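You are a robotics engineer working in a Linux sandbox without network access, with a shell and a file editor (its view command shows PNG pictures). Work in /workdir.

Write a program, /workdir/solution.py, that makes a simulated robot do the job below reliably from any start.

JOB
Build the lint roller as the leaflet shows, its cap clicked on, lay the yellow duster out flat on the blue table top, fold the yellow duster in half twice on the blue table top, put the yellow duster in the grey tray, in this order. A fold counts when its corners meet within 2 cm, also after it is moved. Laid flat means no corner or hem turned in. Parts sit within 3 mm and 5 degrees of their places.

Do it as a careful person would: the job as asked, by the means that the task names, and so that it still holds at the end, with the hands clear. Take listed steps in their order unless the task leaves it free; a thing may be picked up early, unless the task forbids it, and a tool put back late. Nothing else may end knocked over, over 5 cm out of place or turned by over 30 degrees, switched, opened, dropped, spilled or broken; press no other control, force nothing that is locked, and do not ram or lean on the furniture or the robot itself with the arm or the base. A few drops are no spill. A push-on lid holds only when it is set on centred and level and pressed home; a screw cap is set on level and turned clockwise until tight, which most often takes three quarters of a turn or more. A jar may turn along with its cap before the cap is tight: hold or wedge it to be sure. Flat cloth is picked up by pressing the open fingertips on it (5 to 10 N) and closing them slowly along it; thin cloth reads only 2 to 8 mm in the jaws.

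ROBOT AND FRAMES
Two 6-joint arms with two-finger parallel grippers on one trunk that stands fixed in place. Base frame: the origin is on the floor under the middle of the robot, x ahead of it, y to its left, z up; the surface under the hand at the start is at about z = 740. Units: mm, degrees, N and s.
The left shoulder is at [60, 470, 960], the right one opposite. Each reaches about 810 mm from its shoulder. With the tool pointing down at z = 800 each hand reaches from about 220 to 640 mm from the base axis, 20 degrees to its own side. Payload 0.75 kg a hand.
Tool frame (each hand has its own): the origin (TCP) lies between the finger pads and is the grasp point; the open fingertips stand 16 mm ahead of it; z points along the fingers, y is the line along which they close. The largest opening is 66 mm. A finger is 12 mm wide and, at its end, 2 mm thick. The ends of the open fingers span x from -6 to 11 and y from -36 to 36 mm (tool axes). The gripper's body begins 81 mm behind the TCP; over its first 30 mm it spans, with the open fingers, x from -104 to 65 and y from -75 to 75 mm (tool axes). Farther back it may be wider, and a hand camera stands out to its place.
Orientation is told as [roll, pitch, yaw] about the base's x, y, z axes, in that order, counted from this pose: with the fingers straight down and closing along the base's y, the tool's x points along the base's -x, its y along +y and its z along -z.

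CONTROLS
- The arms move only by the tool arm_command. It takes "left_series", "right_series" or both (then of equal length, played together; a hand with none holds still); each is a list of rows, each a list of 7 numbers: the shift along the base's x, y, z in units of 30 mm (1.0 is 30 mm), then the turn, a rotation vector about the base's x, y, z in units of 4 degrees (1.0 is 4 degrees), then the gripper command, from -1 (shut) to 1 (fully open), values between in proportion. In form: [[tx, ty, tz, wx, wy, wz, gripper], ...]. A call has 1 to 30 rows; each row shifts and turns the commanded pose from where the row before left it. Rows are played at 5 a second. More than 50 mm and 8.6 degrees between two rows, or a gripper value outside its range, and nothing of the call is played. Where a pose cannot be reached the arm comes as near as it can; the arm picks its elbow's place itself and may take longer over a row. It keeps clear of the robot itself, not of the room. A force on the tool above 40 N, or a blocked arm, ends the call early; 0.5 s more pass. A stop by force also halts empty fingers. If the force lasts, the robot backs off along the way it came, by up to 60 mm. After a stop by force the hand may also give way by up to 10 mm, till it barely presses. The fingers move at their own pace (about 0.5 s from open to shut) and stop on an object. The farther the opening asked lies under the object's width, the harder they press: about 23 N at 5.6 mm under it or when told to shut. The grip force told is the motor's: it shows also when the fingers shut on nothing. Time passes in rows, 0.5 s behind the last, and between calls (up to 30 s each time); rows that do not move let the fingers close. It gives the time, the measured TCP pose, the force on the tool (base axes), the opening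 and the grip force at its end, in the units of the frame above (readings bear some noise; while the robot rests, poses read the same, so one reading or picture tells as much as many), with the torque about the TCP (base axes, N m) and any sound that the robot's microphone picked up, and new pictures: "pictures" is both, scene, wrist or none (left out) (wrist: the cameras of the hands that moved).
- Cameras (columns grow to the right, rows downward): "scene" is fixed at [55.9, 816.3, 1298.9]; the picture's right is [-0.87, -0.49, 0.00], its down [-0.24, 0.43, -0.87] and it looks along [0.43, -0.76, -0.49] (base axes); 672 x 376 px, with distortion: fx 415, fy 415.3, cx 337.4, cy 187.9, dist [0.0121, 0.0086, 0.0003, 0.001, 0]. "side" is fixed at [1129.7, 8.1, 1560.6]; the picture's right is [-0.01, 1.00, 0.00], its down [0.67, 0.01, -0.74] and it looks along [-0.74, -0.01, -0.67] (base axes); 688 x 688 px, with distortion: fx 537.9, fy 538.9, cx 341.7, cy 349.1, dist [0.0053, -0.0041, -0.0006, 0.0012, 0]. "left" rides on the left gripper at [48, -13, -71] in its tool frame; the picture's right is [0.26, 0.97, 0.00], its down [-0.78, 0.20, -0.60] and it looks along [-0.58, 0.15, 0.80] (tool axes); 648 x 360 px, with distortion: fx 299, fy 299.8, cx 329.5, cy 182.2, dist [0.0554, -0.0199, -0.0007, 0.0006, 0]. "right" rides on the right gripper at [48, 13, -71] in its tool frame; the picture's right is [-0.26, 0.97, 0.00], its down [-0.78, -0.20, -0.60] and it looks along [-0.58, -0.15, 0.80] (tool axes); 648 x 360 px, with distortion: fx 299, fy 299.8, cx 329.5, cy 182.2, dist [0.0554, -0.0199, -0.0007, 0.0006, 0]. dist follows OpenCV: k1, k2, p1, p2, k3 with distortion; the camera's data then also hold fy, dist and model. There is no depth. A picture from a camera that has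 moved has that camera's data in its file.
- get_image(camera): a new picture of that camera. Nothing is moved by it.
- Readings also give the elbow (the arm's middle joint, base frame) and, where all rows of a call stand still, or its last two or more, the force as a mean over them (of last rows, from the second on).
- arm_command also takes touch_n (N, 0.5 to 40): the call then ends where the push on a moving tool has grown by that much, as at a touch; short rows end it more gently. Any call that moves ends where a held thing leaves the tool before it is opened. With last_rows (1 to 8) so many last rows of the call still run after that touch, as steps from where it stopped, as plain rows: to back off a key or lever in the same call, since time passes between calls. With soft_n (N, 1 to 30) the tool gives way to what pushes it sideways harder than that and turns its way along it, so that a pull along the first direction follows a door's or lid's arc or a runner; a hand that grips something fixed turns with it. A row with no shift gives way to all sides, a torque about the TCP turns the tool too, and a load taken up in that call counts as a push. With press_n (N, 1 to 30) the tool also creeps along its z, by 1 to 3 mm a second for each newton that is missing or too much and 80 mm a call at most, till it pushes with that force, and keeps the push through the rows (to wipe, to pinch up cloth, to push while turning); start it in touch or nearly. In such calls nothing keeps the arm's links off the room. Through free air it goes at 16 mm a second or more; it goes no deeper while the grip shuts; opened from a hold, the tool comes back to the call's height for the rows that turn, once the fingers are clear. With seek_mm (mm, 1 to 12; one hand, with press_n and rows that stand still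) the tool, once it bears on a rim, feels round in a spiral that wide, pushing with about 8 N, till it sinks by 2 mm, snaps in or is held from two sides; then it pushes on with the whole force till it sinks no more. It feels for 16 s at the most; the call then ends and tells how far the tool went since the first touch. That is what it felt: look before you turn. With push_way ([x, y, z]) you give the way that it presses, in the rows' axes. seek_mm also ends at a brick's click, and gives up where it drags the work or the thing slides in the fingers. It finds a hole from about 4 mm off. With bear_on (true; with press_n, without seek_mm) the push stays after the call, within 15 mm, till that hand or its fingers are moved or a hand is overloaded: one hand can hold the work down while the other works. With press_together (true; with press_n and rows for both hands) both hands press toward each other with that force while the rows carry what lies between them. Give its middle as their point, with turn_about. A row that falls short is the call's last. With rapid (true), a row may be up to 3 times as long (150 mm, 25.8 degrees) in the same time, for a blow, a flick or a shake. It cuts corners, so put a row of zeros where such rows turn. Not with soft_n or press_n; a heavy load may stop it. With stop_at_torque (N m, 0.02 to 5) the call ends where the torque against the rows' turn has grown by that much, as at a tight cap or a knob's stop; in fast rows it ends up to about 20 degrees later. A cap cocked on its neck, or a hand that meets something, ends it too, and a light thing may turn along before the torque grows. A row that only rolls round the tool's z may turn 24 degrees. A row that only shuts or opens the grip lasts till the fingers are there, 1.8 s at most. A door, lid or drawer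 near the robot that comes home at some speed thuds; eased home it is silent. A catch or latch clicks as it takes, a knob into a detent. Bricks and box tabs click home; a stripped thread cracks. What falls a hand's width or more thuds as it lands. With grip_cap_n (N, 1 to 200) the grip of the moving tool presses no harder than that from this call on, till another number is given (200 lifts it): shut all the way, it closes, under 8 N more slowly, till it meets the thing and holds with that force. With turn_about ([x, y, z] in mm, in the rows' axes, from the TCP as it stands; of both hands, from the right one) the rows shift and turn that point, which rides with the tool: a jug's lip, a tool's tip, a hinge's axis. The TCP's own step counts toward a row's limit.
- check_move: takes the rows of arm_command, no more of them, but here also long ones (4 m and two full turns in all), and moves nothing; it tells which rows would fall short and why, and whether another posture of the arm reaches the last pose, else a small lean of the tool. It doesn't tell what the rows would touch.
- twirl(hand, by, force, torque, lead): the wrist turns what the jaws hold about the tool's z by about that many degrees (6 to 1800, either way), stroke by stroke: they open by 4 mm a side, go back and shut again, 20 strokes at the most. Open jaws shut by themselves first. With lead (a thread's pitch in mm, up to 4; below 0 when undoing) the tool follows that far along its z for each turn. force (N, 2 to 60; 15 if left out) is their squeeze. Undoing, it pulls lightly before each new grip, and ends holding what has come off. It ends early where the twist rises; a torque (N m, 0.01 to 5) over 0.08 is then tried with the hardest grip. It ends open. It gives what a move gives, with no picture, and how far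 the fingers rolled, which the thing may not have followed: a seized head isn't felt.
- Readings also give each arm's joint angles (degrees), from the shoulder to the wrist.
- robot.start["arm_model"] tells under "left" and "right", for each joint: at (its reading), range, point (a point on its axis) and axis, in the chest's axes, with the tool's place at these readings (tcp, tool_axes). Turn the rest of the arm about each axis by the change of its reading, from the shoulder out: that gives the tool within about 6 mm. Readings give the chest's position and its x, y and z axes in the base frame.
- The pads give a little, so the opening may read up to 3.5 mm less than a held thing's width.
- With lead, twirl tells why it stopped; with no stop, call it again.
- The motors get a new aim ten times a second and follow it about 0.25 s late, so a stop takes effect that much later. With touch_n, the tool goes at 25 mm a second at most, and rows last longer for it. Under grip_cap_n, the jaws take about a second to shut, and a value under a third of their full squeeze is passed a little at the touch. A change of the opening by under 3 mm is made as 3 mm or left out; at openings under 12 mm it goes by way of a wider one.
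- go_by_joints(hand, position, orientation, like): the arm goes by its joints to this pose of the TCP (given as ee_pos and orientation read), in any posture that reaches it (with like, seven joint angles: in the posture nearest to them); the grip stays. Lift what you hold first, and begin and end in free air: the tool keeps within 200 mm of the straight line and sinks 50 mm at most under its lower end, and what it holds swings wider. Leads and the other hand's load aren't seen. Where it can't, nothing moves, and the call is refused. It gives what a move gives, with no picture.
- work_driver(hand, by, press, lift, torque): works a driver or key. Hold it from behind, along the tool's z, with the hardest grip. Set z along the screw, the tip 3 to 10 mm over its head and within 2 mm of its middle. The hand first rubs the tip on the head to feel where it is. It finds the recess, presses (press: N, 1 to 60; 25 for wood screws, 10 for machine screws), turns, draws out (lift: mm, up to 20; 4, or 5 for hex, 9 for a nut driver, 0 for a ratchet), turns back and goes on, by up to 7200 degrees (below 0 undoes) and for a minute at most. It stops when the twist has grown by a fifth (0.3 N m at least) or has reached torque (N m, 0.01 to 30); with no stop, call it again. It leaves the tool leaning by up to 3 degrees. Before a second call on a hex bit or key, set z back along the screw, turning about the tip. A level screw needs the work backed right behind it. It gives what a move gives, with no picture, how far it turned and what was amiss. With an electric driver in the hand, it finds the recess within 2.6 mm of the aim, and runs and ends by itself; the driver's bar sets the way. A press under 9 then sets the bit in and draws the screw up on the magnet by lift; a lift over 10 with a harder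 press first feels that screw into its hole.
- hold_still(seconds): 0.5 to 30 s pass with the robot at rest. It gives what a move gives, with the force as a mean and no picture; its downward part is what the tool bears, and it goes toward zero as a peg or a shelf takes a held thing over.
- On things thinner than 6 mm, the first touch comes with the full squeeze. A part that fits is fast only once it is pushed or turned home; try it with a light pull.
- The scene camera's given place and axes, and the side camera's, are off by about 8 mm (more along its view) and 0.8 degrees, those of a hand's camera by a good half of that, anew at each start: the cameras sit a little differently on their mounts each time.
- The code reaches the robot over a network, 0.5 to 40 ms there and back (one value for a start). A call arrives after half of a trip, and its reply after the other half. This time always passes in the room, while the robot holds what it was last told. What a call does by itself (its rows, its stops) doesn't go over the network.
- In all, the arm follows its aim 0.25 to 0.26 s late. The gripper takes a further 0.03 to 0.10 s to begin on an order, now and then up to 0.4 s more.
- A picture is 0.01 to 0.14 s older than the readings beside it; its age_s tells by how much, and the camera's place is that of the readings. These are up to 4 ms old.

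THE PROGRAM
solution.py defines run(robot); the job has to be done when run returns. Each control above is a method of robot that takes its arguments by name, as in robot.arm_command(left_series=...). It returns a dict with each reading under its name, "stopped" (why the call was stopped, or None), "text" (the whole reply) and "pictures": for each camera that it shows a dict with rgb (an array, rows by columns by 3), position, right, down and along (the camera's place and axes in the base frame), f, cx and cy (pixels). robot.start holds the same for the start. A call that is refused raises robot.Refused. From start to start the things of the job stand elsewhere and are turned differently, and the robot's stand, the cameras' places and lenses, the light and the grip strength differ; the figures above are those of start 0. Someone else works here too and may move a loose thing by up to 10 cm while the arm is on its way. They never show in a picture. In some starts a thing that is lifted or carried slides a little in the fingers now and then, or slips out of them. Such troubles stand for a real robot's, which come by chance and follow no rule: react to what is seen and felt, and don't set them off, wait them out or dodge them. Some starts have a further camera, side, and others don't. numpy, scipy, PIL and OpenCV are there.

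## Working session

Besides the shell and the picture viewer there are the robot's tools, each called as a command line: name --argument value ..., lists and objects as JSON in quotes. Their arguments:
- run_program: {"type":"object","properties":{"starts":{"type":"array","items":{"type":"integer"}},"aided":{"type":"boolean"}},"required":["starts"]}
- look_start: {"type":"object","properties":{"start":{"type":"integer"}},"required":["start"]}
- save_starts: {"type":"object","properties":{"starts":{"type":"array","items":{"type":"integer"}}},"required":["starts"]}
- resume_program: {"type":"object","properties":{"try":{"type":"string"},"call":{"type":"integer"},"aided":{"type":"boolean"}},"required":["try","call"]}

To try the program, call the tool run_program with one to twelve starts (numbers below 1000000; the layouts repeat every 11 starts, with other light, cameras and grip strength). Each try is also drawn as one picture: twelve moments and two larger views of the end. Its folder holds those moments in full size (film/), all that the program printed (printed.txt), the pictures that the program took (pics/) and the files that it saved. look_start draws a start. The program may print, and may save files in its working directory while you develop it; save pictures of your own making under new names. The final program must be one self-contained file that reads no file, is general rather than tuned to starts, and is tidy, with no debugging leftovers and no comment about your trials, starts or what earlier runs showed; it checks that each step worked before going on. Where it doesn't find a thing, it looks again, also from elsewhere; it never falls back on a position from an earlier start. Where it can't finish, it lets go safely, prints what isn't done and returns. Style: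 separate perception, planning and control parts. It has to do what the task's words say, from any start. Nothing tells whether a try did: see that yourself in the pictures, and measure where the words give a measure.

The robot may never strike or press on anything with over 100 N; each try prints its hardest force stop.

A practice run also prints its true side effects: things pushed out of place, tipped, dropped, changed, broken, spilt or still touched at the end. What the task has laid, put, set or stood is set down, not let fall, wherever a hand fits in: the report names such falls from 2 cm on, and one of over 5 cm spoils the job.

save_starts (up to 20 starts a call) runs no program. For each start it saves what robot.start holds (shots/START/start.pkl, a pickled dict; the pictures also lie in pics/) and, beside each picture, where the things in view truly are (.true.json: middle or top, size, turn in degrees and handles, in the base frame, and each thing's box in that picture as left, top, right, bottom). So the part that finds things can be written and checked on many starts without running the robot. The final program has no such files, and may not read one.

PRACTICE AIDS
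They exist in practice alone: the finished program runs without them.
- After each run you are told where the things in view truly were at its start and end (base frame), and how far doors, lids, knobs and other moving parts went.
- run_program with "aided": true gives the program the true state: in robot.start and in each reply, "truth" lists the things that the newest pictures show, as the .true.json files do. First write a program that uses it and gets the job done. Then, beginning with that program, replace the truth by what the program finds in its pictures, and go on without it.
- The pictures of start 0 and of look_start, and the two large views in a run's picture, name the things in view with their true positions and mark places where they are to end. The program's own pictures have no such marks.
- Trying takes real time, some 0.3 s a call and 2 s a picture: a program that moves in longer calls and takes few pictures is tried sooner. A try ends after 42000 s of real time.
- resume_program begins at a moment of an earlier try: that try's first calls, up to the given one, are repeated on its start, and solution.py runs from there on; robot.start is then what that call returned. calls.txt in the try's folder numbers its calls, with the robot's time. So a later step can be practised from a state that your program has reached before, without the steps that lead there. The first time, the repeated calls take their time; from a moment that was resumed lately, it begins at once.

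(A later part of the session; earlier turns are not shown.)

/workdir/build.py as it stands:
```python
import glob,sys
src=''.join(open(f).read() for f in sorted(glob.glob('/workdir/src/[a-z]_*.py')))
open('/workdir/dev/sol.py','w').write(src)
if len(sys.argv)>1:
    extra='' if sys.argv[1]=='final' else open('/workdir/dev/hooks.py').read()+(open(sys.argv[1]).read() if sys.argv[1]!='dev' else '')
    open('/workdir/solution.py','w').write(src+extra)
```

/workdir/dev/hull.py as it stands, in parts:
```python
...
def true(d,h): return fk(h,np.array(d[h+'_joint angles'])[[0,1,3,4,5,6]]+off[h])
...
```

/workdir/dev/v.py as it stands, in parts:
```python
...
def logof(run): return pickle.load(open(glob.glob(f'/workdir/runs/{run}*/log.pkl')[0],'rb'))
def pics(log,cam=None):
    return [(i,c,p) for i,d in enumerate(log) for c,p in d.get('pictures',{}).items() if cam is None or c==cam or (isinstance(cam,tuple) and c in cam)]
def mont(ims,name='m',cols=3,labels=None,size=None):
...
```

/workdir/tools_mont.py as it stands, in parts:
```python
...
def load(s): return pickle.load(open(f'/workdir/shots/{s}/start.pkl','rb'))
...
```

```bash
cd /workdir && cat src/h_roller.py dev/v.py dev/x_build.py dev/x_pick.py
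```

```text
# ======================================================================================
# The job: the lint roller
# ======================================================================================

BUILDER = "left"


def others_than(scene, *names):
    return [body for name, body in scene.bodies.items() if name not in names]


def sight(scene, view, name):
    """A standing part as the view shows it at or near its known place, or None."""
    known = scene.bodies[name]
    near = find_standing(view, name, known.pose.p[:2] - 60, known.pose.p[:2] + 60, (3, 3, 2, 1, 1, 1))
    fits = [fit_body(view, body, (2, 2, 1.5, 0.5, 0.5, 1), 5, others_than(scene, name))
            for body in [known] + [fit.body for fit in near if fit.quality > 0.5]]
    best = max(fits, key=lambda fit: fit.quality * (len(fit.match.points) >= 25))
    note('sight',name,[(round(f.quality,2),len(f.match.points)) for f in fits],best.body.pose.p-known.pose.p)
    if best.quality < 0.55 or len(best.match.points) < 25:
        return None
    return Body(name, Pose(best.body.pose.p, np.eye(3)))


def still_there(scene, view, name):
    fit = fit_body(view, scene.bodies[name], (2, 2, 1.5, 0.5, 0.5, 1), 4, others_than(scene, name))
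    return fit.quality > 0.65 and len(fit.match.points) >= 30


def find_again(rig, names):
    """Look round until each of the loose parts is seen at its known place or found elsewhere."""
    scene, views, missing = rig.scene, [], set(names)
    poses = PART_VIEWS[BUILDER][4:] + PART_VIEWS[BUILDER][:4] + SECOND_VIEWS
    for pose in poses:
        views += tour(rig, BUILDER, [pose])
        missing -= {name for name in missing if name in scene.bodies and still_there(scene, views[-1], name)}
        for name in sorted(missing) if len(views) >= 3 else ():
            pairs = find_parts(views, name, *PARTS_AREA)
            if len(pairs) >= 2:
                scene.bodies[name] = Body(name, upright(np.median([face_centre(fit.body) for _, fit in pairs], 0)))
                missing.remove(name)
                note('found',name,scene.bodies[name].pose.p,len(pairs))
        if not missing:
            return
    raise Failure("can't find the " + " and the ".join(sorted(missing)) + " standing on the table")


def reach_for(rig, name):
    """Bring the open fingers before a part, as seen from there. Returns the pose that holds it."""
    scene = rig.scene
    for _ in range(5):
        rating, grasp = plan_grasp(scene, rig.arms[BUILDER], scene.bodies[name])
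        note('grasp',name,round(rating),round(heading(grasp.R[:,2])),rig.arms[BUILDER].joints(grasp))
        if rating < -3:
            raise Failure(f"there is no room to take the {name}")
        rig.travel(BUILDER, backed_off(grasp), opening=OPEN)
        body = sight(scene, rig.look(BUILDER), name)
        if body is None:
            find_again(rig, [name])
            continue
        moved = body.pose.p - scene.bodies[name].pose.p
        scene.bodies[name] = body
        if norm(moved) < 7:
            return grasp.shifted(moved)
    raise Failure(f"the {name} doesn't stay in view")


def pick(rig, name):
    """Take a part off the table. Returns whether it is in the fingers."""
    hold = HOLDS[name]
    grasp = reach_for(rig, name)
    for left in (45, 25, 12, 5, 0):
        rig.move(BUILDER, backed_off(grasp, left), pace=15, rest=0)
    rig.settle(BUILDER, grasp, 1.5, 4)
    note('at grasp',rig.pose(BUILDER).p-grasp.p)
    rig.grip(BUILDER, (min(hold.width + 12, OPEN), hold.width - 8), rest=5, grip_cap_n=hold.squeeze)
    rig.grip(BUILDER, SHUT)
    note('width',rig.width(BUILDER),rig.reply['left_finger_force'])
    if abs(rig.width(BUILDER) - hold.width) > 4:
        let_go(rig)
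        return False
    in_hand = rig.pose(BUILDER).inverse() @ rig.scene.bodies.pop(name).pose
    rig.held[BUILDER] = Body(name, in_hand.shifted([0, -in_hand.to_world(hold.height * UP)[1], 0]))
    rig.shift(BUILDER, 25 * UP, pace=8, rest=0)
    return True


def let_go(rig):
    rig.grip(BUILDER, (rig.width(BUILDER), min(rig.width(BUILDER) + 18, OPEN)), rest=3, grip_cap_n=200)
    rig.held[BUILDER] = None
    rig.move(BUILDER, backed_off(rig.pose(BUILDER)), pace=15, opening=OPEN)


def check_held(rig, view):
    """Bring the held part's pose in the hand up to date. Returns the part as it is now."""
    held = rig.held[BUILDER]
    expected = Body(held.name, view.tool @ held.pose)
    fit = fit_body(view, expected, (2, 2, 2, 3, 3, 1), 7, pivot=HOLDS[held.name].height)
    note('held',round(fit.quality,2),expected.pose.step_to(fit.body.pose), 'tilt',fit.body.pose.R[:2,2]*57.3,rig.width(BUILDER))
    if fit.quality < 0.5:
        return expected
    rig.held[BUILDER] = Body(held.name, view.tool.inverse() @ fit.body.pose)
    return fit.body


def check_stand(scene, view, trust, carried=()):
    """Bring the handle's pose up to date; it has a little play in its holder."""
    spread = trust * np.array([1, 1, 0.6, 0.25, 0.25, 1])
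    fit = fit_body(view, scene.bodies["stand"], spread, 6, [*others_than(scene, "stand"), *carried], pivot=200)
    note('stand',round(fit.quality,2),len(fit.match.points),fit.body.pose.to_world(213*UP)-scene.bodies['stand'].pose.to_world(213*UP),'tilt',fit.body.pose.R[:2,2]*57.3)
    if fit.quality > 0.6:
        scene.bodies["stand"] = fit.body


class Fitting:
    """Lowers the held part along the stand's axis onto its seat."""

    # Where to aim, along and across the view, when the part doesn't go in at once.
    AIMS = [(0, 0), (0, 0), (1.5, 0), (-1.5, 0), (0, 1.5), (0, -1.5), (3, 0), (-3, 0), (0, 0)]

    def __init__(self, rig):
        self.rig, self.scene = rig, rig.scene
        self.name = rig.held[BUILDER].name
        self.seat = SEATS[self.name]
        _, self.azimuth = plan_placing(self.scene, rig.arms[BUILDER], rig.held[BUILDER])
        self.level = rot([0, 0, self.azimuth])
        self.aim = np.zeros(3)
        self.free_strain = rig.strain(BUILDER)
        note('placing',round(_),round(self.azimuth))

    def goal(self, height):
        return carrying(self.rig.held[BUILDER], on_stand(self.scene, height), self.azimuth)

    def foot(self):
        """The part's foot in the stand's frame."""
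        return self.scene.bodies["stand"].pose.to_local((self.rig.pose(BUILDER) @ self.rig.held[BUILDER].pose).p)

    def push(self):
        """How far the command has gone on down without the tool."""
        return (self.free_strain - self.rig.strain(BUILDER))[2]

    def step(self, down, gain):
        """Go down a little, and take back a share of the error to the side."""
        x, y, _ = self.foot() - self.aim
        self.rig.shift(BUILDER, self.scene.bodies["stand"].pose.R @ [-gain * x, -gain * y, -down], pace=6, rest=0)
        self.trace.append(self.foot())

    def ease(self, rise=0.0):
        self.rig.shift(BUILDER, self.free_strain - self.rig.strain(BUILDER) + rise * UP, pace=8, rest=0)

    def arrive(self):
        """Come to the stand by way of a place from which it shows beside the part."""
        aside = 0 if self.name in ("ring", "cap") else 70
        lookouts = [self.goal(self.seat.clear + HOVER).shifted(self.level @ [-100, y, 0]) for y in (aside, -aside)]
        self.rig.travel(BUILDER, max(lookouts, key=lambda pose: min(self.rig.arms[BUILDER].leeway(pose), 0)))
        view = self.rig.look(BUILDER)
        check_stand(self.scene, view, 1.5, [check_held(self.rig, view)])

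    def line_up(self):
        """Look at the part above the stand, then bring it just over its guide."""
        self.rig.move(BUILDER, self.goal(self.seat.clear + HOVER + 8), pace=20)
        self.rig.move(BUILDER, self.goal(self.seat.clear + HOVER), pace=4, rest=0)
        view = self.rig.look(BUILDER)
        check_stand(self.scene, view, 0.8, [check_held(self.rig, view)])
        self.rig.move(BUILDER, self.goal(self.seat.clear + HOVER - 5), rest=0)
        for _ in range(24):
            gap = self.foot()[2] - self.seat.entry - 3
            if gap < 1.5 and norm((self.foot() - self.aim)[:2]) < 0.7:
                break
            self.step(np.clip(0.4 * gap, -1, 4), 0.6)
        self.free_strain = self.rig.strain(BUILDER)

    def enter(self):
        """Returns whether the part has gone onto its guide."""
        while self.push() < 11:
            self.step(2, 0.3)
            if self.foot()[2] < self.seat.entry - (10 if self.name == "cover" else 5.5):
                return True
        self.ease(8)
        return False

    def slide(self):
        """Go down until the part is stopped."""
        while self.push() < 9 and self.foot()[2] > self.seat.home - 4:
            self.step(np.clip(self.foot()[2] - self.seat.home - 3, 3, 15), 0.3)
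        self.ease(-2)

    def click(self):
        """Press the cap home. Returns whether it was heard to click."""
        self.rig.heard.clear()
        while not any(word in sound for sound in self.rig.heard for word in ("snap", "click")):
            if self.push() > 60 or self.rig.force(BUILDER)[2] > 33:
                self.ease()
                return False
            self.step(3, 0.7)
        note('clicked',self.push(),self.rig.force(BUILDER))
        self.ease(-2)
        return True

    def run(self):
        """Returns whether the part is on its seat, as far as the hand can feel."""
        self.arrive()
        for along, across in self.AIMS:
            self.trace=[]
            self.aim = self.level @ [along, across, 0]
            self.line_up()
            note('lined',len(self.trace),self.foot()); self.trace=[]
            ok=self.enter(); note('enter',ok,*self.trace)
            if ok:
                self.aim = self.foot()
                self.trace=[]
                ok=self.click() if self.name == "cap" else self.slide()
                note('slide',*self.trace[::2],self.foot())
                return ok
        return False


def put_on(rig, name):
    scene = rig.scene
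    Fitting(rig).run()
    let_go(rig)
    scene.bodies[name] = Body(name, on_stand(scene, SEATS[name].home))
    view = rig.look(BUILDER)
    check_stand(scene, view, 1.5)
    fit = fit_body(view, Body(name, on_stand(scene, SEATS[name].home)), (1, 1, 3, 0.5, 0.5, 1), 7, others_than(scene, name))
    note('seated',round(fit.quality,2),len(fit.match.points),on_stand(scene, SEATS[name].home).step_to(fit.body.pose))


def build_roller(rig):
    for index, name in enumerate(PARTS):
        for attempt in range(4):
            if index or attempt:
                find_again(rig, PARTS[index:])
            if pick(rig, name):
                break
        put_on(rig, name)
        checkpoint(rig,name); print({n:(t['centre'],t['tilt']) for n,t in SPY[0].truth.items() if n in ('stand',name)})
import pickle,cv2,numpy as np,glob,sys
def logof(run): return pickle.load(open(glob.glob(f'/workdir/runs/{run}*/log.pkl')[0],'rb'))
def pics(log,cam=None):
    return [(i,c,p) for i,d in enumerate(log) for c,p in d.get('pictures',{}).items() if cam is None or c==cam or (isinstance(cam,tuple) and c in cam)]
def mont(ims,name='m',cols=3,labels=None,size=None):
    ims=[np.ascontiguousarray(i).copy() for i in ims]
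    if size is None: size=(ims[0].shape[1],ims[0].shape[0])
    ims=[cv2.resize(i,size,interpolation=cv2.INTER_AREA if i.shape[1]>size[0] else cv2.INTER_CUBIC) for i in ims]
    ims=[np.dstack([i]*3) if i.ndim==2 else i for i in ims]
    if labels is not None:
        for i,l in zip(ims,labels): cv2.putText(i,str(l),(5,20),0,0.6,(255,0,0),2)
    while len(ims)%cols: ims.append(np.zeros_like(ims[0]))
    m=np.vstack([np.hstack(ims[i:i+cols]) for i in range(0,len(ims),cols)])
    cv2.imwrite(f'/workdir/view/{name}.png',m[...,::-1])
def view_of(d,h):
    import sol
    a=sol.Arm(h); a.offsets=d['arms'][h][0]; a.mount=sol.Pose(*d['arms'][h][1])
    return sol.View(a,d['pictures'][h],d)
def draw(v,bodies,scale=3,crop=None,others=(),flats=False):
    import sol
    im=cv2.resize(v.rgb,None,fx=scale,fy=scale,interpolation=cv2.INTER_CUBIC)
    im=(255*(im/255.)**0.7).astype(np.uint8)
    for b,c in zip(bodies,[(255,0,0),(0,255,0),(0,0,255),(255,255,0),(255,0,255)]):
        p,_=sol.outline(v,b,others,flats)
        for u in v.project(b.pose.to_world(p)): cv2.circle(im,tuple(int(x) for x in (u+.5)*scale),1,c,-1)
    im=im[::-1,::-1]
    if crop: im=im[crop[1]*scale:crop[3]*scale,crop[0]*scale:crop[2]*scale]
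    return im
def ck(path):
    import sol
    st=pickle.load(open('/workdir/runs/'+path,'rb'))
    f=lambda x:(sol.Body(x[1],sol.Pose(*x[2])) if x[0]=='B' else sol.Pose(*x[1])) if isinstance(x,tuple) else x
    st['held']={h:f(b) for h,b in st['held'].items()}; st['bodies']={h:f(b) for h,b in st['bodies'].items()}; st['leaflet']=f(st['leaflet']); st['tray']=f(st['tray'])
    return st
np.set_printoptions(suppress=True,linewidth=200,precision=1)
def main(rig,spy):
    survey(rig); checkpoint(rig,'survey')
    build_roller(rig)
def main(rig,spy):
    import glob
    restore(rig,'/workdir/runs/007_start0/ck_survey.pkl')
    h='left'; arm=rig.arms[h]; sc=rig.scene
    name='ring'
    score,g=plan_grasp(sc,arm,sc.bodies[name],(38,32,45)); note(score,g.p,heading(g.R[:,2]),arm.joints(g))
    rig.travel(h,backed_off(g)); v=rig.look(h)
    b=sight(rig,v,name); note('sight',b.pose.p-sc.bodies[name].pose.p)
    g=g.shifted(b.pose.p-sc.bodies[name].pose.p); sc.bodies[name]=b
    rig.move(h,backed_off(g,20),pace=20); note(rig.pose(h).p-backed_off(g,20).p)
    for d in (12,6,2,0,0):
        rig.move(h,backed_off(g,d),rest=0); note(d,rig.pose(h).p-backed_off(g,d).p,rig.pose(h).step_to(g)[3:],rig.force(h))
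    v=rig.look(h); b=sight(rig,v,name); note('sight',b and b.pose.p-sc.bodies[name].pose.p)
    rig.grip(h,40); rig.grip(h,(36,20),rest=4); rig.grip(h,SHUT); note(rig.width(h),rig.pose(h).p-g.p)
    v=rig.look(h)
    rig.held[h]=held=Body(name,rig.pose(h).inverse()@sc.bodies.pop(name).pose)
    rig.shift(h,60*UP,pace=15); v=rig.look(h)
    f=fit_body(v,Body(name,v.tool@held.pose),(3,3,3,5,5,1),8); note(f.quality,(v.tool@held.pose).step_to(f.body.pose))
    seat=sc.bodies['stand'].pose.shifted(HOLDS[name].seat*UP)
    s,az=plan_placing(sc,arm,held,seat,140,['stand']); note(s,az)
    top=carrying(held,seat.shifted(130*UP),az)
    rig.travel(h,top.shifted(-90*np.r_[toward(az),0])); v=rig.look(h)
    rig.move(h,top.shifted(-45*np.r_[toward(az),0])); v=rig.look(h)
    rig.move(h,top); v=rig.look(h)
    checkpoint(rig,'hover')
```

View /workdir/start0/pics/000_side.png

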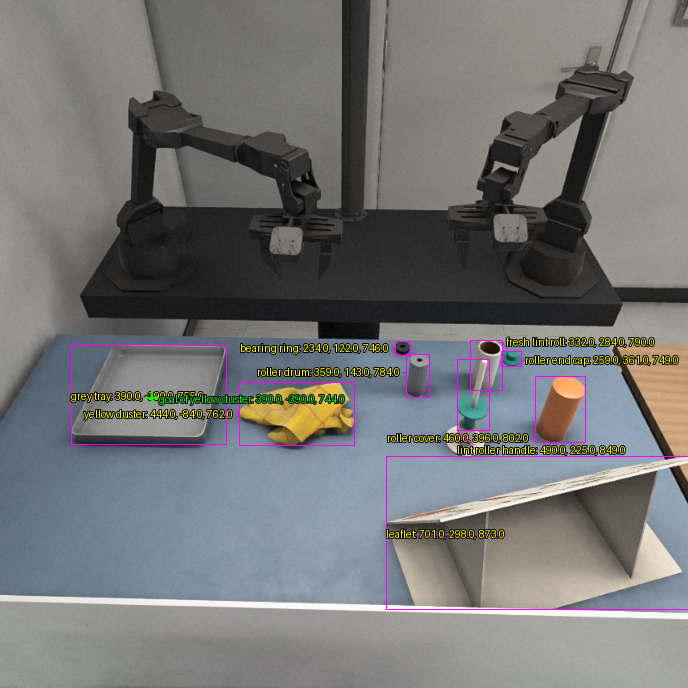

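```bash
cd /workdir && ls runs && for d in runs/012*/ runs/007*/; do echo $d $(stat -c '%y' $d/ck_survey.pkl | cut -c12-19) $(stat -c '%y' $d/log.pkl | cut -c12-19) $(grep -o 't=[0-9]* rt=[0-9]*' $d/out.txt | tail -1); done; cat dev/t6.py dev/t7.py; python3 -c "
import json;print(json.dumps(json.load(open('shots/0/pics/000_side.true.json')))[:3500])"
```

```text
002_start0
003_start0
003_start4
003_start7
004_start0
005_start0
006_start4
007_start0
007_start1
007_start2
007_start3
008_start0
009_start0
010_start0
011_start0
012_start0
012_start2
012_start5
013_start0
014_start0
015_start0
runs/012_start0/ 06:18:03 06:23:30 t=367 rt=379
runs/012_start2/ 06:18:02 06:26:29 t=508 rt=559
runs/012_start5/ 06:17:59 06:24:45 t=412 rt=457
runs/007_start0/ 06:01:26 06:01:26 t=49 rt=46
runs/007_start1/ 06:01:25 06:01:25 t=49 rt=46
runs/007_start2/ 06:01:26 06:01:26 t=50 rt=47
runs/007_start3/ 06:01:25 06:01:25 t=48 rt=47
from v import *; import sol; from sol import *
np.set_printoptions(precision=2)
ims=[]
for run in ('012_start0','012_start2','012_start5'):
    L=logof(run); k=0
    for d in L:
        if d['tag'].endswith('put_on/look/play'):
            name=PARTS[k]; k+=1
            if name not in('ring','drum','roll'): continue
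            st=ck(f'{run}/ck_{name}.pkl'); v=view_of(d,'left'); stand=st['bodies']['stand']
            oth=[b for n,b in st['bodies'].items() if n!='stand']
            f=fit_body(v,Body('handle',stand.pose),(3,3,3,.3,.3,1),4,oth,pivot=150)
            b=Body(name,f.body.pose.nudged([0,0,SEATS[name].home,0,0,0]))
            g=fit_body(v,b,(5,5,5,.2,.2,1),4,[Body('handle',f.body.pose)])
            az=rot([0,0,heading(v.tool.R[:,2])])
            print(run,name,round(f.quality,2),len(f.match.points),'handle',(f.body.pose.to_world(150*UP)-stand.pose.to_world(150*UP))@az,round(g.quality,2),'part',(g.body.pose.p-b.pose.p)@az,'vs known',(g.body.pose.p-stand.pose.to_world(SEATS[name].home*UP))@az)
            if name=='ring' and g.quality>.5:
                c=(np.array([647,359])-v.project(b.pose.p)).astype(int); ims.append(draw(v,[f.body,g.body],6,(c[0]-60,max(c[1]-70,0),c[0]+60,c[1]+45),[g.body]))
    for d in L:
        if d['tag'].endswith('reach_for/look/play'): pass
mont(ims,cols=2)
from v import *; import sol; from sol import *
np.set_printoptions(precision=2)
ims=[]
L=logof('012_start0'); st=ck('012_start0/ck_cap.pkl')
for run,n,name in (('012_start0',224,'cap'),('012_start0',265,'cap'),('012_start0',34,'ring')):
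    d=[d for d in L if d['n']==n][0]; v=view_of(d,'left')
    b=ck('012_start0/ck_survey.pkl')['bodies'][name] if n!=265 else st['bodies']['cap']
    f=fit_body(v,b,(3,3,2,.3,.3,1),8)
    c=(np.array([647,359])-v.project(f.body.pose.p+6*UP)).astype(int); ims.append(draw(v,[f.body],6,(c[0]-54,c[1]-45,c[0]+54,c[1]+45)))
for n in (234,237,49):
    d=[d for d in L if d['n']==n][0]; v=view_of(d,'left'); name='cap' if n>100 else 'ring'
    p=v.tool.to_world((4,0,12))-HOLDS[name].height*UP
    f=fit_body(v,Body(name,Pose(p,np.eye(3))),(3,3,3,3,3,1),8)
    c=(np.array([647,359])-v.project(f.body.pose.p+6*UP)).astype(int); ims.append(draw(v,[f.body],4,(c[0]-81,c[1]-67,c[0]+81,c[1]+68)))
mont(ims,cols=3)
{"time_s": 0.0, "things": [{"name": "roller drum", "centre": [359.0, 143.0, 784.0], "size": [37.0, 35.0, 88.0], "yaw": 127.0, "tilt": 0, "foot_top_z": [740.0, 828.0], "box": [406, 354, 429, 397]}, {"name": "bearing ring", "centre": [234.0, 122.0, 746.0], "size": [33.0, 31.0, 12.0], "yaw": 3.0, "tilt": 0, "foot_top_z": [740.0, 752.0], "box": [395, 341, 410, 355]}, {"name": "fresh lint roll", "centre": [332.0, 284.0, 790.0], "size": [47.0, 47.0, 100.0], "yaw": -126.0, "tilt": 0, "foot_top_z": [740.0, 840.0], "box": [470, 340, 502, 390]}, {"name": "roller cover", "centre": [460.0, 396.0, 802.0], "size": [55.0, 55.0, 125.0], "yaw": -13.0, "tilt": 0, "foot_top_z": [740.0, 865.0], "box": [535, 376, 585, 442]}, {"name": "roller end cap", "centre": [259.0, 361.0, 749.0], "size": [44.0, 42.0, 18.0], "yaw": 2.0, "tilt": 0, "foot_top_z": [740.0, 758.0], "box": [501, 351, 521, 366]}, {"name": "yellow duster", "centre": [444.0, -84.0, 762.0], "corners": [[485.0, 10.0, 771.0], [379.0, -18.0, 742.0], [399.0, -205.0, 741.0], [444.0, -209.0, 741.0]], "top_z": 802.0, "own_corners": [[485.0, 10.0, 771.0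], [437.0, -81.0, 741.0], [375.0, -159.0, 743.0], [514.0, -82.0, 759.0]], "lies_open": 0.18, "box": [239, 382, 354, 445]}, {"name": "blue table top", "top": [560.0, -45.0, 740.0], "size": [1250.0, 700.0], "yaw": -90.0}, {"name": "tray", "top": [390.0, -390.0, 744.0], "size": [238.0, 238.0], "yaw": -90.0}, {"name": "lint roller handle", "centre": [490.0, 225.0, 849.0], "size": [56.0, 56.0, 207.0], "yaw": -90.0, "tilt": 0, "foot_top_z": [746.0, 953.0], "box": [457, 359, 489, 430]}, {"name": "grey tray", "centre": [390.0, -390.0, 755.0], "size": [250.0, 250.0, 30.0], "yaw": -90.0, "tilt": 0, "foot_top_z": [740.0, 770.0], "box": [71, 344, 226, 444]}, {"name": "leaflet", "centre": [701.0, 298.0, 873.0], "size": [420.0, 193.0, 265.0], "yaw": -74.0, "tilt": 0, "foot_top_z": [740.0, 1005.0], "box": [386, 456, 691, 609]}]}
```

```bash
cd /workdir && grep -v "^\[.*\(held\|stand \|lined\|sight\|grasp\|at grasp\|placing\)" runs/012_start5/out.txt | cut -c1-260 | head -50
```

```text
[32] t=50 rt=51 checkpoint survey
[41] t=73 rt=69 width 31.0 32.0
[65] t=98 rt=97 enter False [ -0.4  -1.2 215.2] [ -0.2  -1.3 213. ] [  0.8  -1.6 213. ] [  1.5  -1.8 213.1] [  1.8  -1.8 213.1] [  2.4  -1.7 213.3] [  2.5  -1.6 213.3]
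[87] t=115 rt=116 enter False [ -0.1  -0.4 215.9] [ -0.   -0.3 213.9] [  0.3  -0.6 213.1] [  1.4  -1.  212.9] [  2.2  -1.2 212.9] [  2.6  -0.9 212.9] [  2.8  -0.8 212.8] [  2.9  -0.5 213. ]
[116] t=138 rt=140 enter False [  1.3  -0.3 215. ] [  1.8  -0.7 213.9] [  3.3  -2.  213.2] [  3.9  -2.2 212.8] [  4.5  -2.6 212.8] [  5.1  -2.4 212.9] [  4.8  -2.2 212.9]
[137] t=154 rt=158 enter False [ -2.1   0.3 215.2] [ -1.5  -0.1 213.1] [ -1.   -0.3 212.9] [  0.1  -1.4 212.9] [  1.   -1.3 212.8] [  1.7  -1.3 212.9] [  1.6  -0.9 212.9] [  1.8  -0.8 213. ]
[164] t=174 rt=180 enter True [ -0.3   1.6 214.4] [  0.    1.1 213.8] [  1.2  -0.1 213.5] [  2.   -0.8 212.9] [  1.9  -0.9 211.4] [  0.9  -0.  208.4] [  0.7   0.2 207.3]
[174] t=185 rt=193 slide [  0.9   0.4 192.7] [  0.7   0.1 162.9] [ -0.7  -0.3 133. ] [  0.7  -0.5 104.1] [  1.9  -0.9 101.3] [  0.4   0.1 101.6]
[177] t=189 rt=198 seated 0.78 102 [-0.5 -0.3 -0.1  0.1 -0.4 -0. ]
[177] t=189 rt=198 checkpoint ring
{'ring': ([440.0, 275.0, 847.0], 0), 'stand': ([440.0, 275.0, 850.0], 0)}
[192] t=214 rt=220 width 34.2 32.6
[211] t=233 rt=241 enter True [ -0.2  -0.5 216.1] [ -0.1  -0.9 213.2] [ -0.3  -0.5 211.7] [ -0.6  -1.4 209.7] [ -0.6  -1.5 206.9]
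[222] t=244 rt=256 slide [ -1.2  -0.9 193.3] [ -0.7  -0.8 163.2] [ -1.1   0.1 132.5] [  0.5   0.  115. ] [  2.2  -0.9 114.4] [  2.   -1.3 114.5]
[225] t=248 rt=261 seated 0.86 188 [ 0.2 -0.1  0.  -0.1 -0.5 -0. ]
[225] t=248 rt=261 checkpoint drum
{'drum': ([440.0, 275.0, 897.0], 0), 'stand': ([440.0, 275.0, 849.0], 0)}
[231] t=257 rt=268 found cap [229.5 355.5 740. ] 2
[240] t=269 rt=277 width 44.2 11.5
[267] t=293 rt=304 enter True [ -0.3   0.3 203.5] [  0.    0.3 200.8] [ -0.1   0.3 199.3] [  0.6  -0.1 199.2] [  1.8  -0.7 199. ] [  3.3  -1.2 198.6] [  3.6  -1.8 198.5] [  3.7  -1.7 197.2] [  0.1  -0.5 192.8]
[269] t=296 rt=310 slide [  3.6  -1.7 189.6] [  2.3  -0.3 189.4]
[272] t=300 rt=315 seated 0.04 176 [-0.9 -0.2 -0.7  0.1 -0.4 -0. ]
[272] t=300 rt=315 checkpoint roll
{'roll': ([427.0, 296.0, 982.0], 23), 'stand': ([439.0, 276.0, 850.0], 1)}
[278] t=310 rt=325 found cap [229.8 355.6 740. ] 2
[287] t=323 rt=334 width 20.8 32.9
[306] t=343 rt=356 enter True [  0.3  -0.2 215.7] [ -0.5   0.3 213.6] [  0.   -0.2 212.2] [ -0.3  -0.2 210. ] [ -0.8  -0.1 208.9] [ -0.1  -0.5 206.7]
  [315] click/step/shift/move/play stop: None | sound: snap
[315] t=350 rt=369 clicked 22.458283607192925 [ 3.9 -2.7 20.4]
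[316] t=351 rt=372 slide [ -0.2  -0.6 203.9] [  2.2  -2.  203.5] [  1.4  -1.6 202.3] [  1.6  -2.6 202. ] [  1.7  -1.9 201.5] [  1.3  -1.8 201.5]
[319] t=355 rt=377 seated 0.83 185 [-0.6  0.4 -0.3 -0.1  0.2  0. ]
[319] t=355 rt=377 checkpoint cap
{'cap': ([440.0, 275.0, 951.0], 0), 'stand': ([440.0, 275.0, 849.0], 0)}
[330] t=371 rt=389 width 52.5 16.0
[356] t=397 rt=417 enter True [ -0.   -0.4 208.9] [ -0.1  -0.5 206.3] [ -0.   -0.7 204.9] [  0.2  -0.2 203.4] [  1.4  -1.  203.6] [  2.   -0.4 203. ] [  1.9  -0.4 202.3] [ -0.8   0.4 195.1]
[367] t=408 rt=452 slide [ -2.1   1.3 179.5] [  2.9  -0.8 157.3] [ -2.2   1.6 120.1] [ -1.3   0.8 102.8] [  1.7  -0.1 101.8] [  1.1  -1.  102.1]
[370] t=412 rt=457 seated 0.89 132 [-0.2 -0.3  0.   0.2 -0.1 -0. ]
[370] t=412 rt=457 checkpoint cover
{'cover': ([440.0, 275.0, 903.0], 0), 'stand': ([440.0, 275.0, 849.0], 0)}
```

```bash
cd /workdir/dev && python3 ../build.py && python3 t7.py
```

```text
(no output)
```

View /workdir/view/m.png

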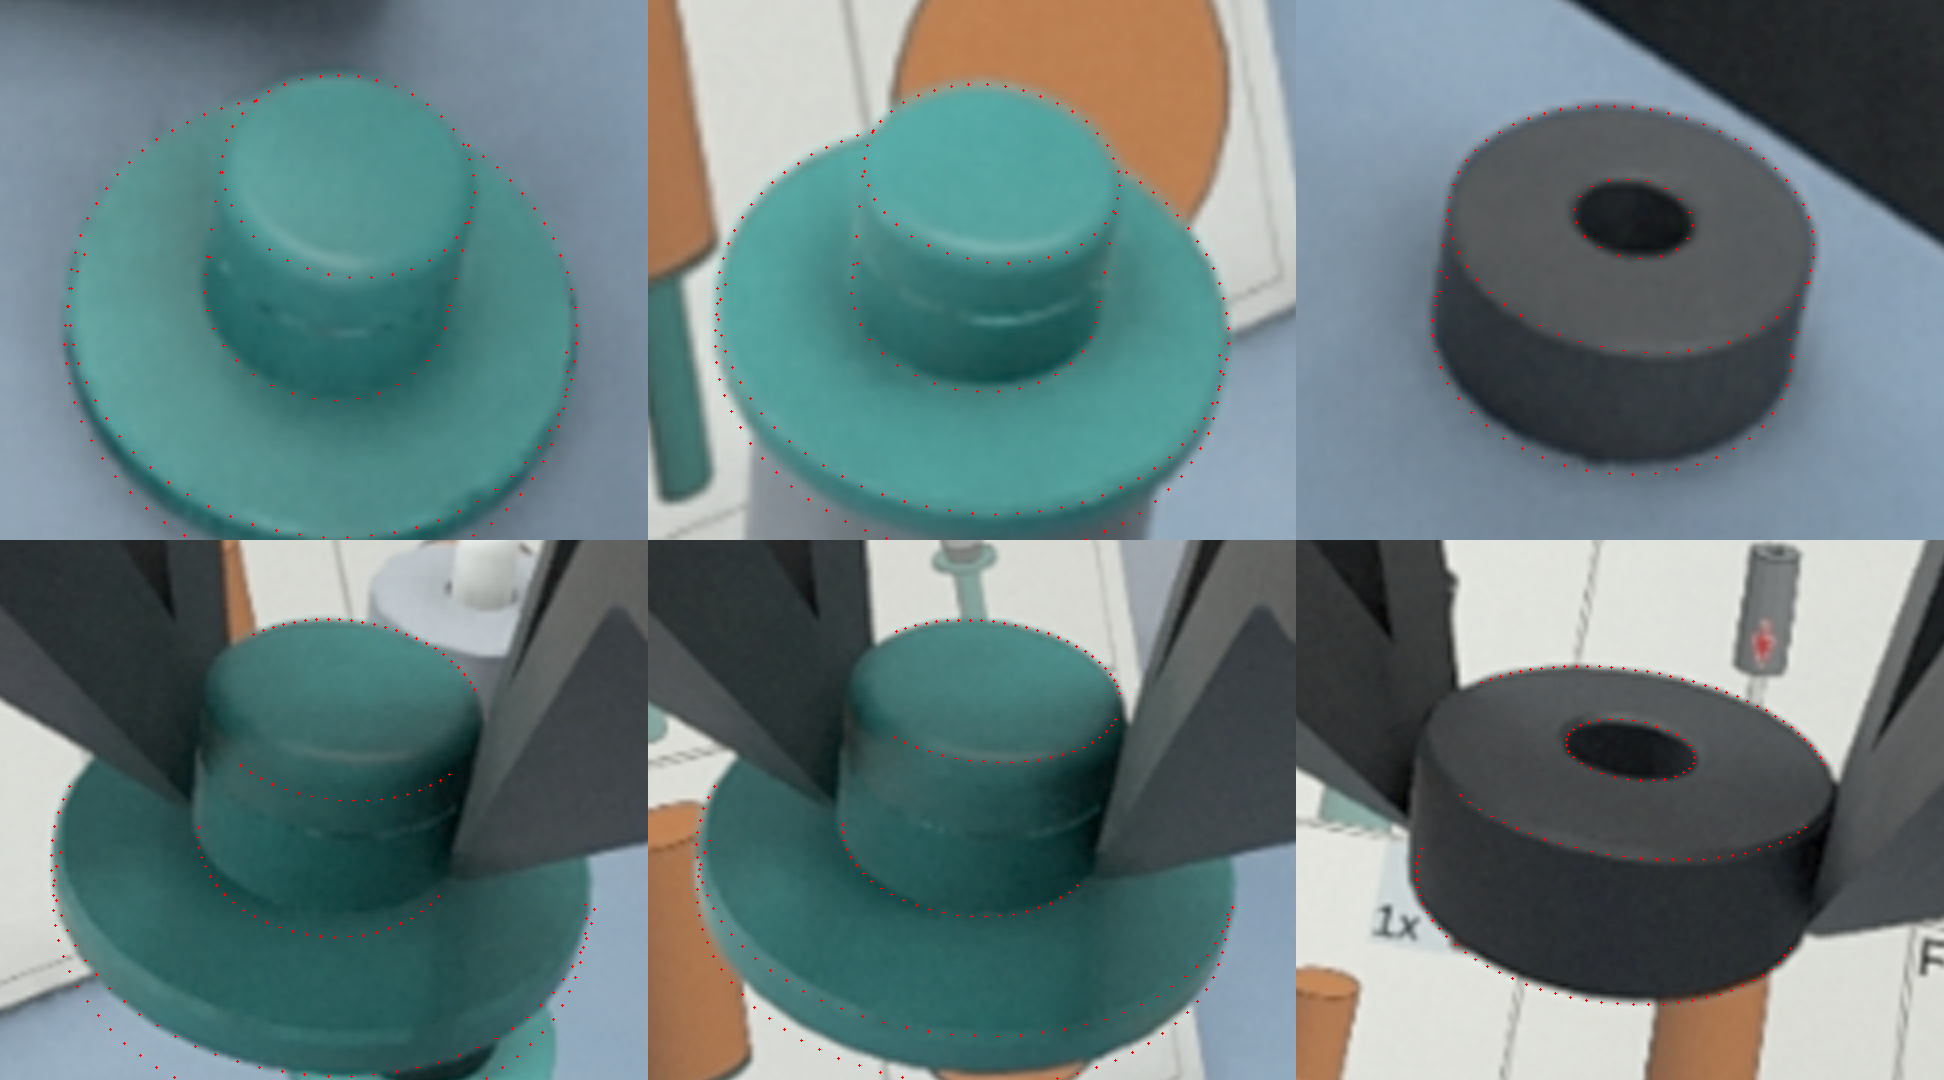

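```bash
cd /workdir/dev && cat > t8.py <<'E'
from v import *; import sol; from sol import *
L=logof('015_start0')
for i,c,p in pics(L): print(i,L[i]['n'],c,L[i]['tag'],L[i]['left_grip_width'])
ims=[p['rgb'][::-1,::-1] for i,c,p in pics(L,('left','right'))][-6:]
mont(ims,cols=2,size=(972,540))
E
python3 t8.py | tail -12; grep -n "width\|enter\|slide\|seated" ../runs/012_start2/out.txt | cut -c1-200 | sed -n 8,40p
```

```text
40 215 right main/look/play 43.7
62 237 right main/look/play 43.7
84 259 right main/look/play 43.7
103 278 right main/look/play 43.7
123 298 right main/look/play 43.7
142 317 right main/look/play 43.7
163 338 right main/look/play 43.7
184 359 right main/look/play 43.7
207 382 right main/look/play 43.7
228 403 right main/look/play 43.7
248 423 right main/look/play 43.7
270 445 right main/look/play 43.7
33:[159] t=187 rt=190 slide [ -0.    0.5 192.7] [ -0.2   0.8 162.7] [  0.2   0.8 132.8] [  0.6   0.7 115.9] [  3.   -0.8 115.9] [  1.5   0.  116.1]
35:[162] t=191 rt=194 seated 0.91 189 [-0.3  0.3  0.2 -0.1 -0.5 -0. ]
41:[177] t=212 rt=213 width 44.5 12.3
48:[205] t=238 rt=246 enter False [  0.5   0.3 204.1] [  0.6   0.1 202.2] [  0.7   0.2 200.6] [  1.5  -0.2 200.3] [  2.8  -0.5 199.8] [  3.6  -1.5 199.8] [  2.8  -0.8 199.7] [  2.6  -0.7 199.7] [  3. 
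52:[232] t=259 rt=272 enter False [  0.5  -0.3 203.9] [  0.8  -0.7 203. ] [  0.1  -0.3 200.4] [  1.   -0.7 198.4] [  1.8  -0.3 198.5] [  2.8  -0.5 198.4] [  3.3  -0.9 198.2] [  3.8  -1.  197.9] [  3. 
56:[262] t=283 rt=300 enter False [  1.3  -0.7 201.6] [  1.6  -1.1 200.8] [  1.4  -1.1 198.6] [  2.3  -1.4 197.9] [  3.1  -2.1 197.9] [  4.5  -2.2 197.7] [  4.   -2.  196.5] [  3.7  -1.8 196.3] [  3.3
60:[300] t=312 rt=331 enter False [ -1.   -0.5 203.6] [  0.   -1.1 204.3] [  1.3  -1.7 204.1] [  0.5  -1.6 202.1] [ -0.6  -0.9 198.5] [ -0.5  -1.  197.8] [  0.5  -1.2 197.1] [  2.8  -0.1 196.6] [  2.2
64:[328] t=334 rt=357 enter False [  0.5   2.4 201.3] [  0.9   2.1 201.1] [  0.7   2.3 198.6] [  0.8   2.1 197.6] [  1.2   1.5 197.5] [  2.4   0.9 197.5] [  3.7   0.2 197.4] [  4.7   0.  196.5] [  4.2
68:[353] t=354 rt=380 enter False [ -0.9  -2.  203.9] [ -1.8  -1.3 199.8] [ -1.   -2.  199.8] [ -0.8  -2.1 199.7] [ -1.2  -2.3 197.6] [ -0.2  -2.6 197.4] [  1.2  -2.5 196.8] [  2.2  -2.5 196.7] [  2.5
72:[373] t=370 rt=397 enter True [  3.1  -1.  204.7] [  2.4  -0.6 202.4] [  2.4  -0.7 200.4] [  2.7  -0.6 198.4] [  3.9  -1.4 197.5] [  4.5  -1.4 196.4] [  3.   -0.6 192.2]
73:[385] t=382 rt=415 slide [  1.6   0.2 176.4] [  3.   -0.2 146.8] [  2.9  -0.6 117.3] [  2.8  -0.3 101.3] [ 3.1 -0.8 97.6] [ 6.6 -1.5 97. ] [ 4.4 -0.8 97. ]
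75:[388] t=386 rt=418 seated 0.84 269 [ 0.8 -0.4  0.1 -0.2 -0.4 -0. ]
81:[407] t=411 rt=439 width 20.5 32.9
88:[438] t=439 rt=473 enter True [  0.8   0.3 218.1] [  1.8  -0.1 218.4] [  2.5  -0.5 218.8] [  1.4  -0.2 215.4] [  1.1   0.1 213.1] [  1.1   0.1 212.5] [  0.8   0.3 209.7] [ -0.2   0.6 207.2]
91:[447] t=446 rt=491 slide [  0.6   0.2 205.9] [  1.6  -0.3 202.9] [  0.8   0.2 202. ] [  1.5  -0.3 201.9] [  0.6  -1.3 201.4]
93:[450] t=450 rt=496 seated 0.84 178 [-0.6  1.2  0.3 -0.2  0.1  0. ]
99:[461] t=467 rt=510 width 54.2 16.3
106:[488] t=493 rt=538 enter True [  1.1   0.1 207.9] [  1.2  -0.1 205.9] [  0.7   0.2 203. ] [  1.1  -0.  201.2] [  0.4   0.3 199. ] [ -0.    0.5 196.7] [  0.2   1.  196.1] [  0.3   1.4 193.4]
107:[499] t=504 rt=553 slide [ -0.8   1.3 179.2] [ -1.1  -0.1 148.7] [ -0.3   0.3 118.6] [  0.1  -0.4 102.1] [  1.6  -1.1 101.8] [  1.5   0.1 101.8]
109:[502] t=508 rt=559 seated 0.99 172 [ 0.6 -0.1 -1.7 -0.1  0.1 -0. ]
```

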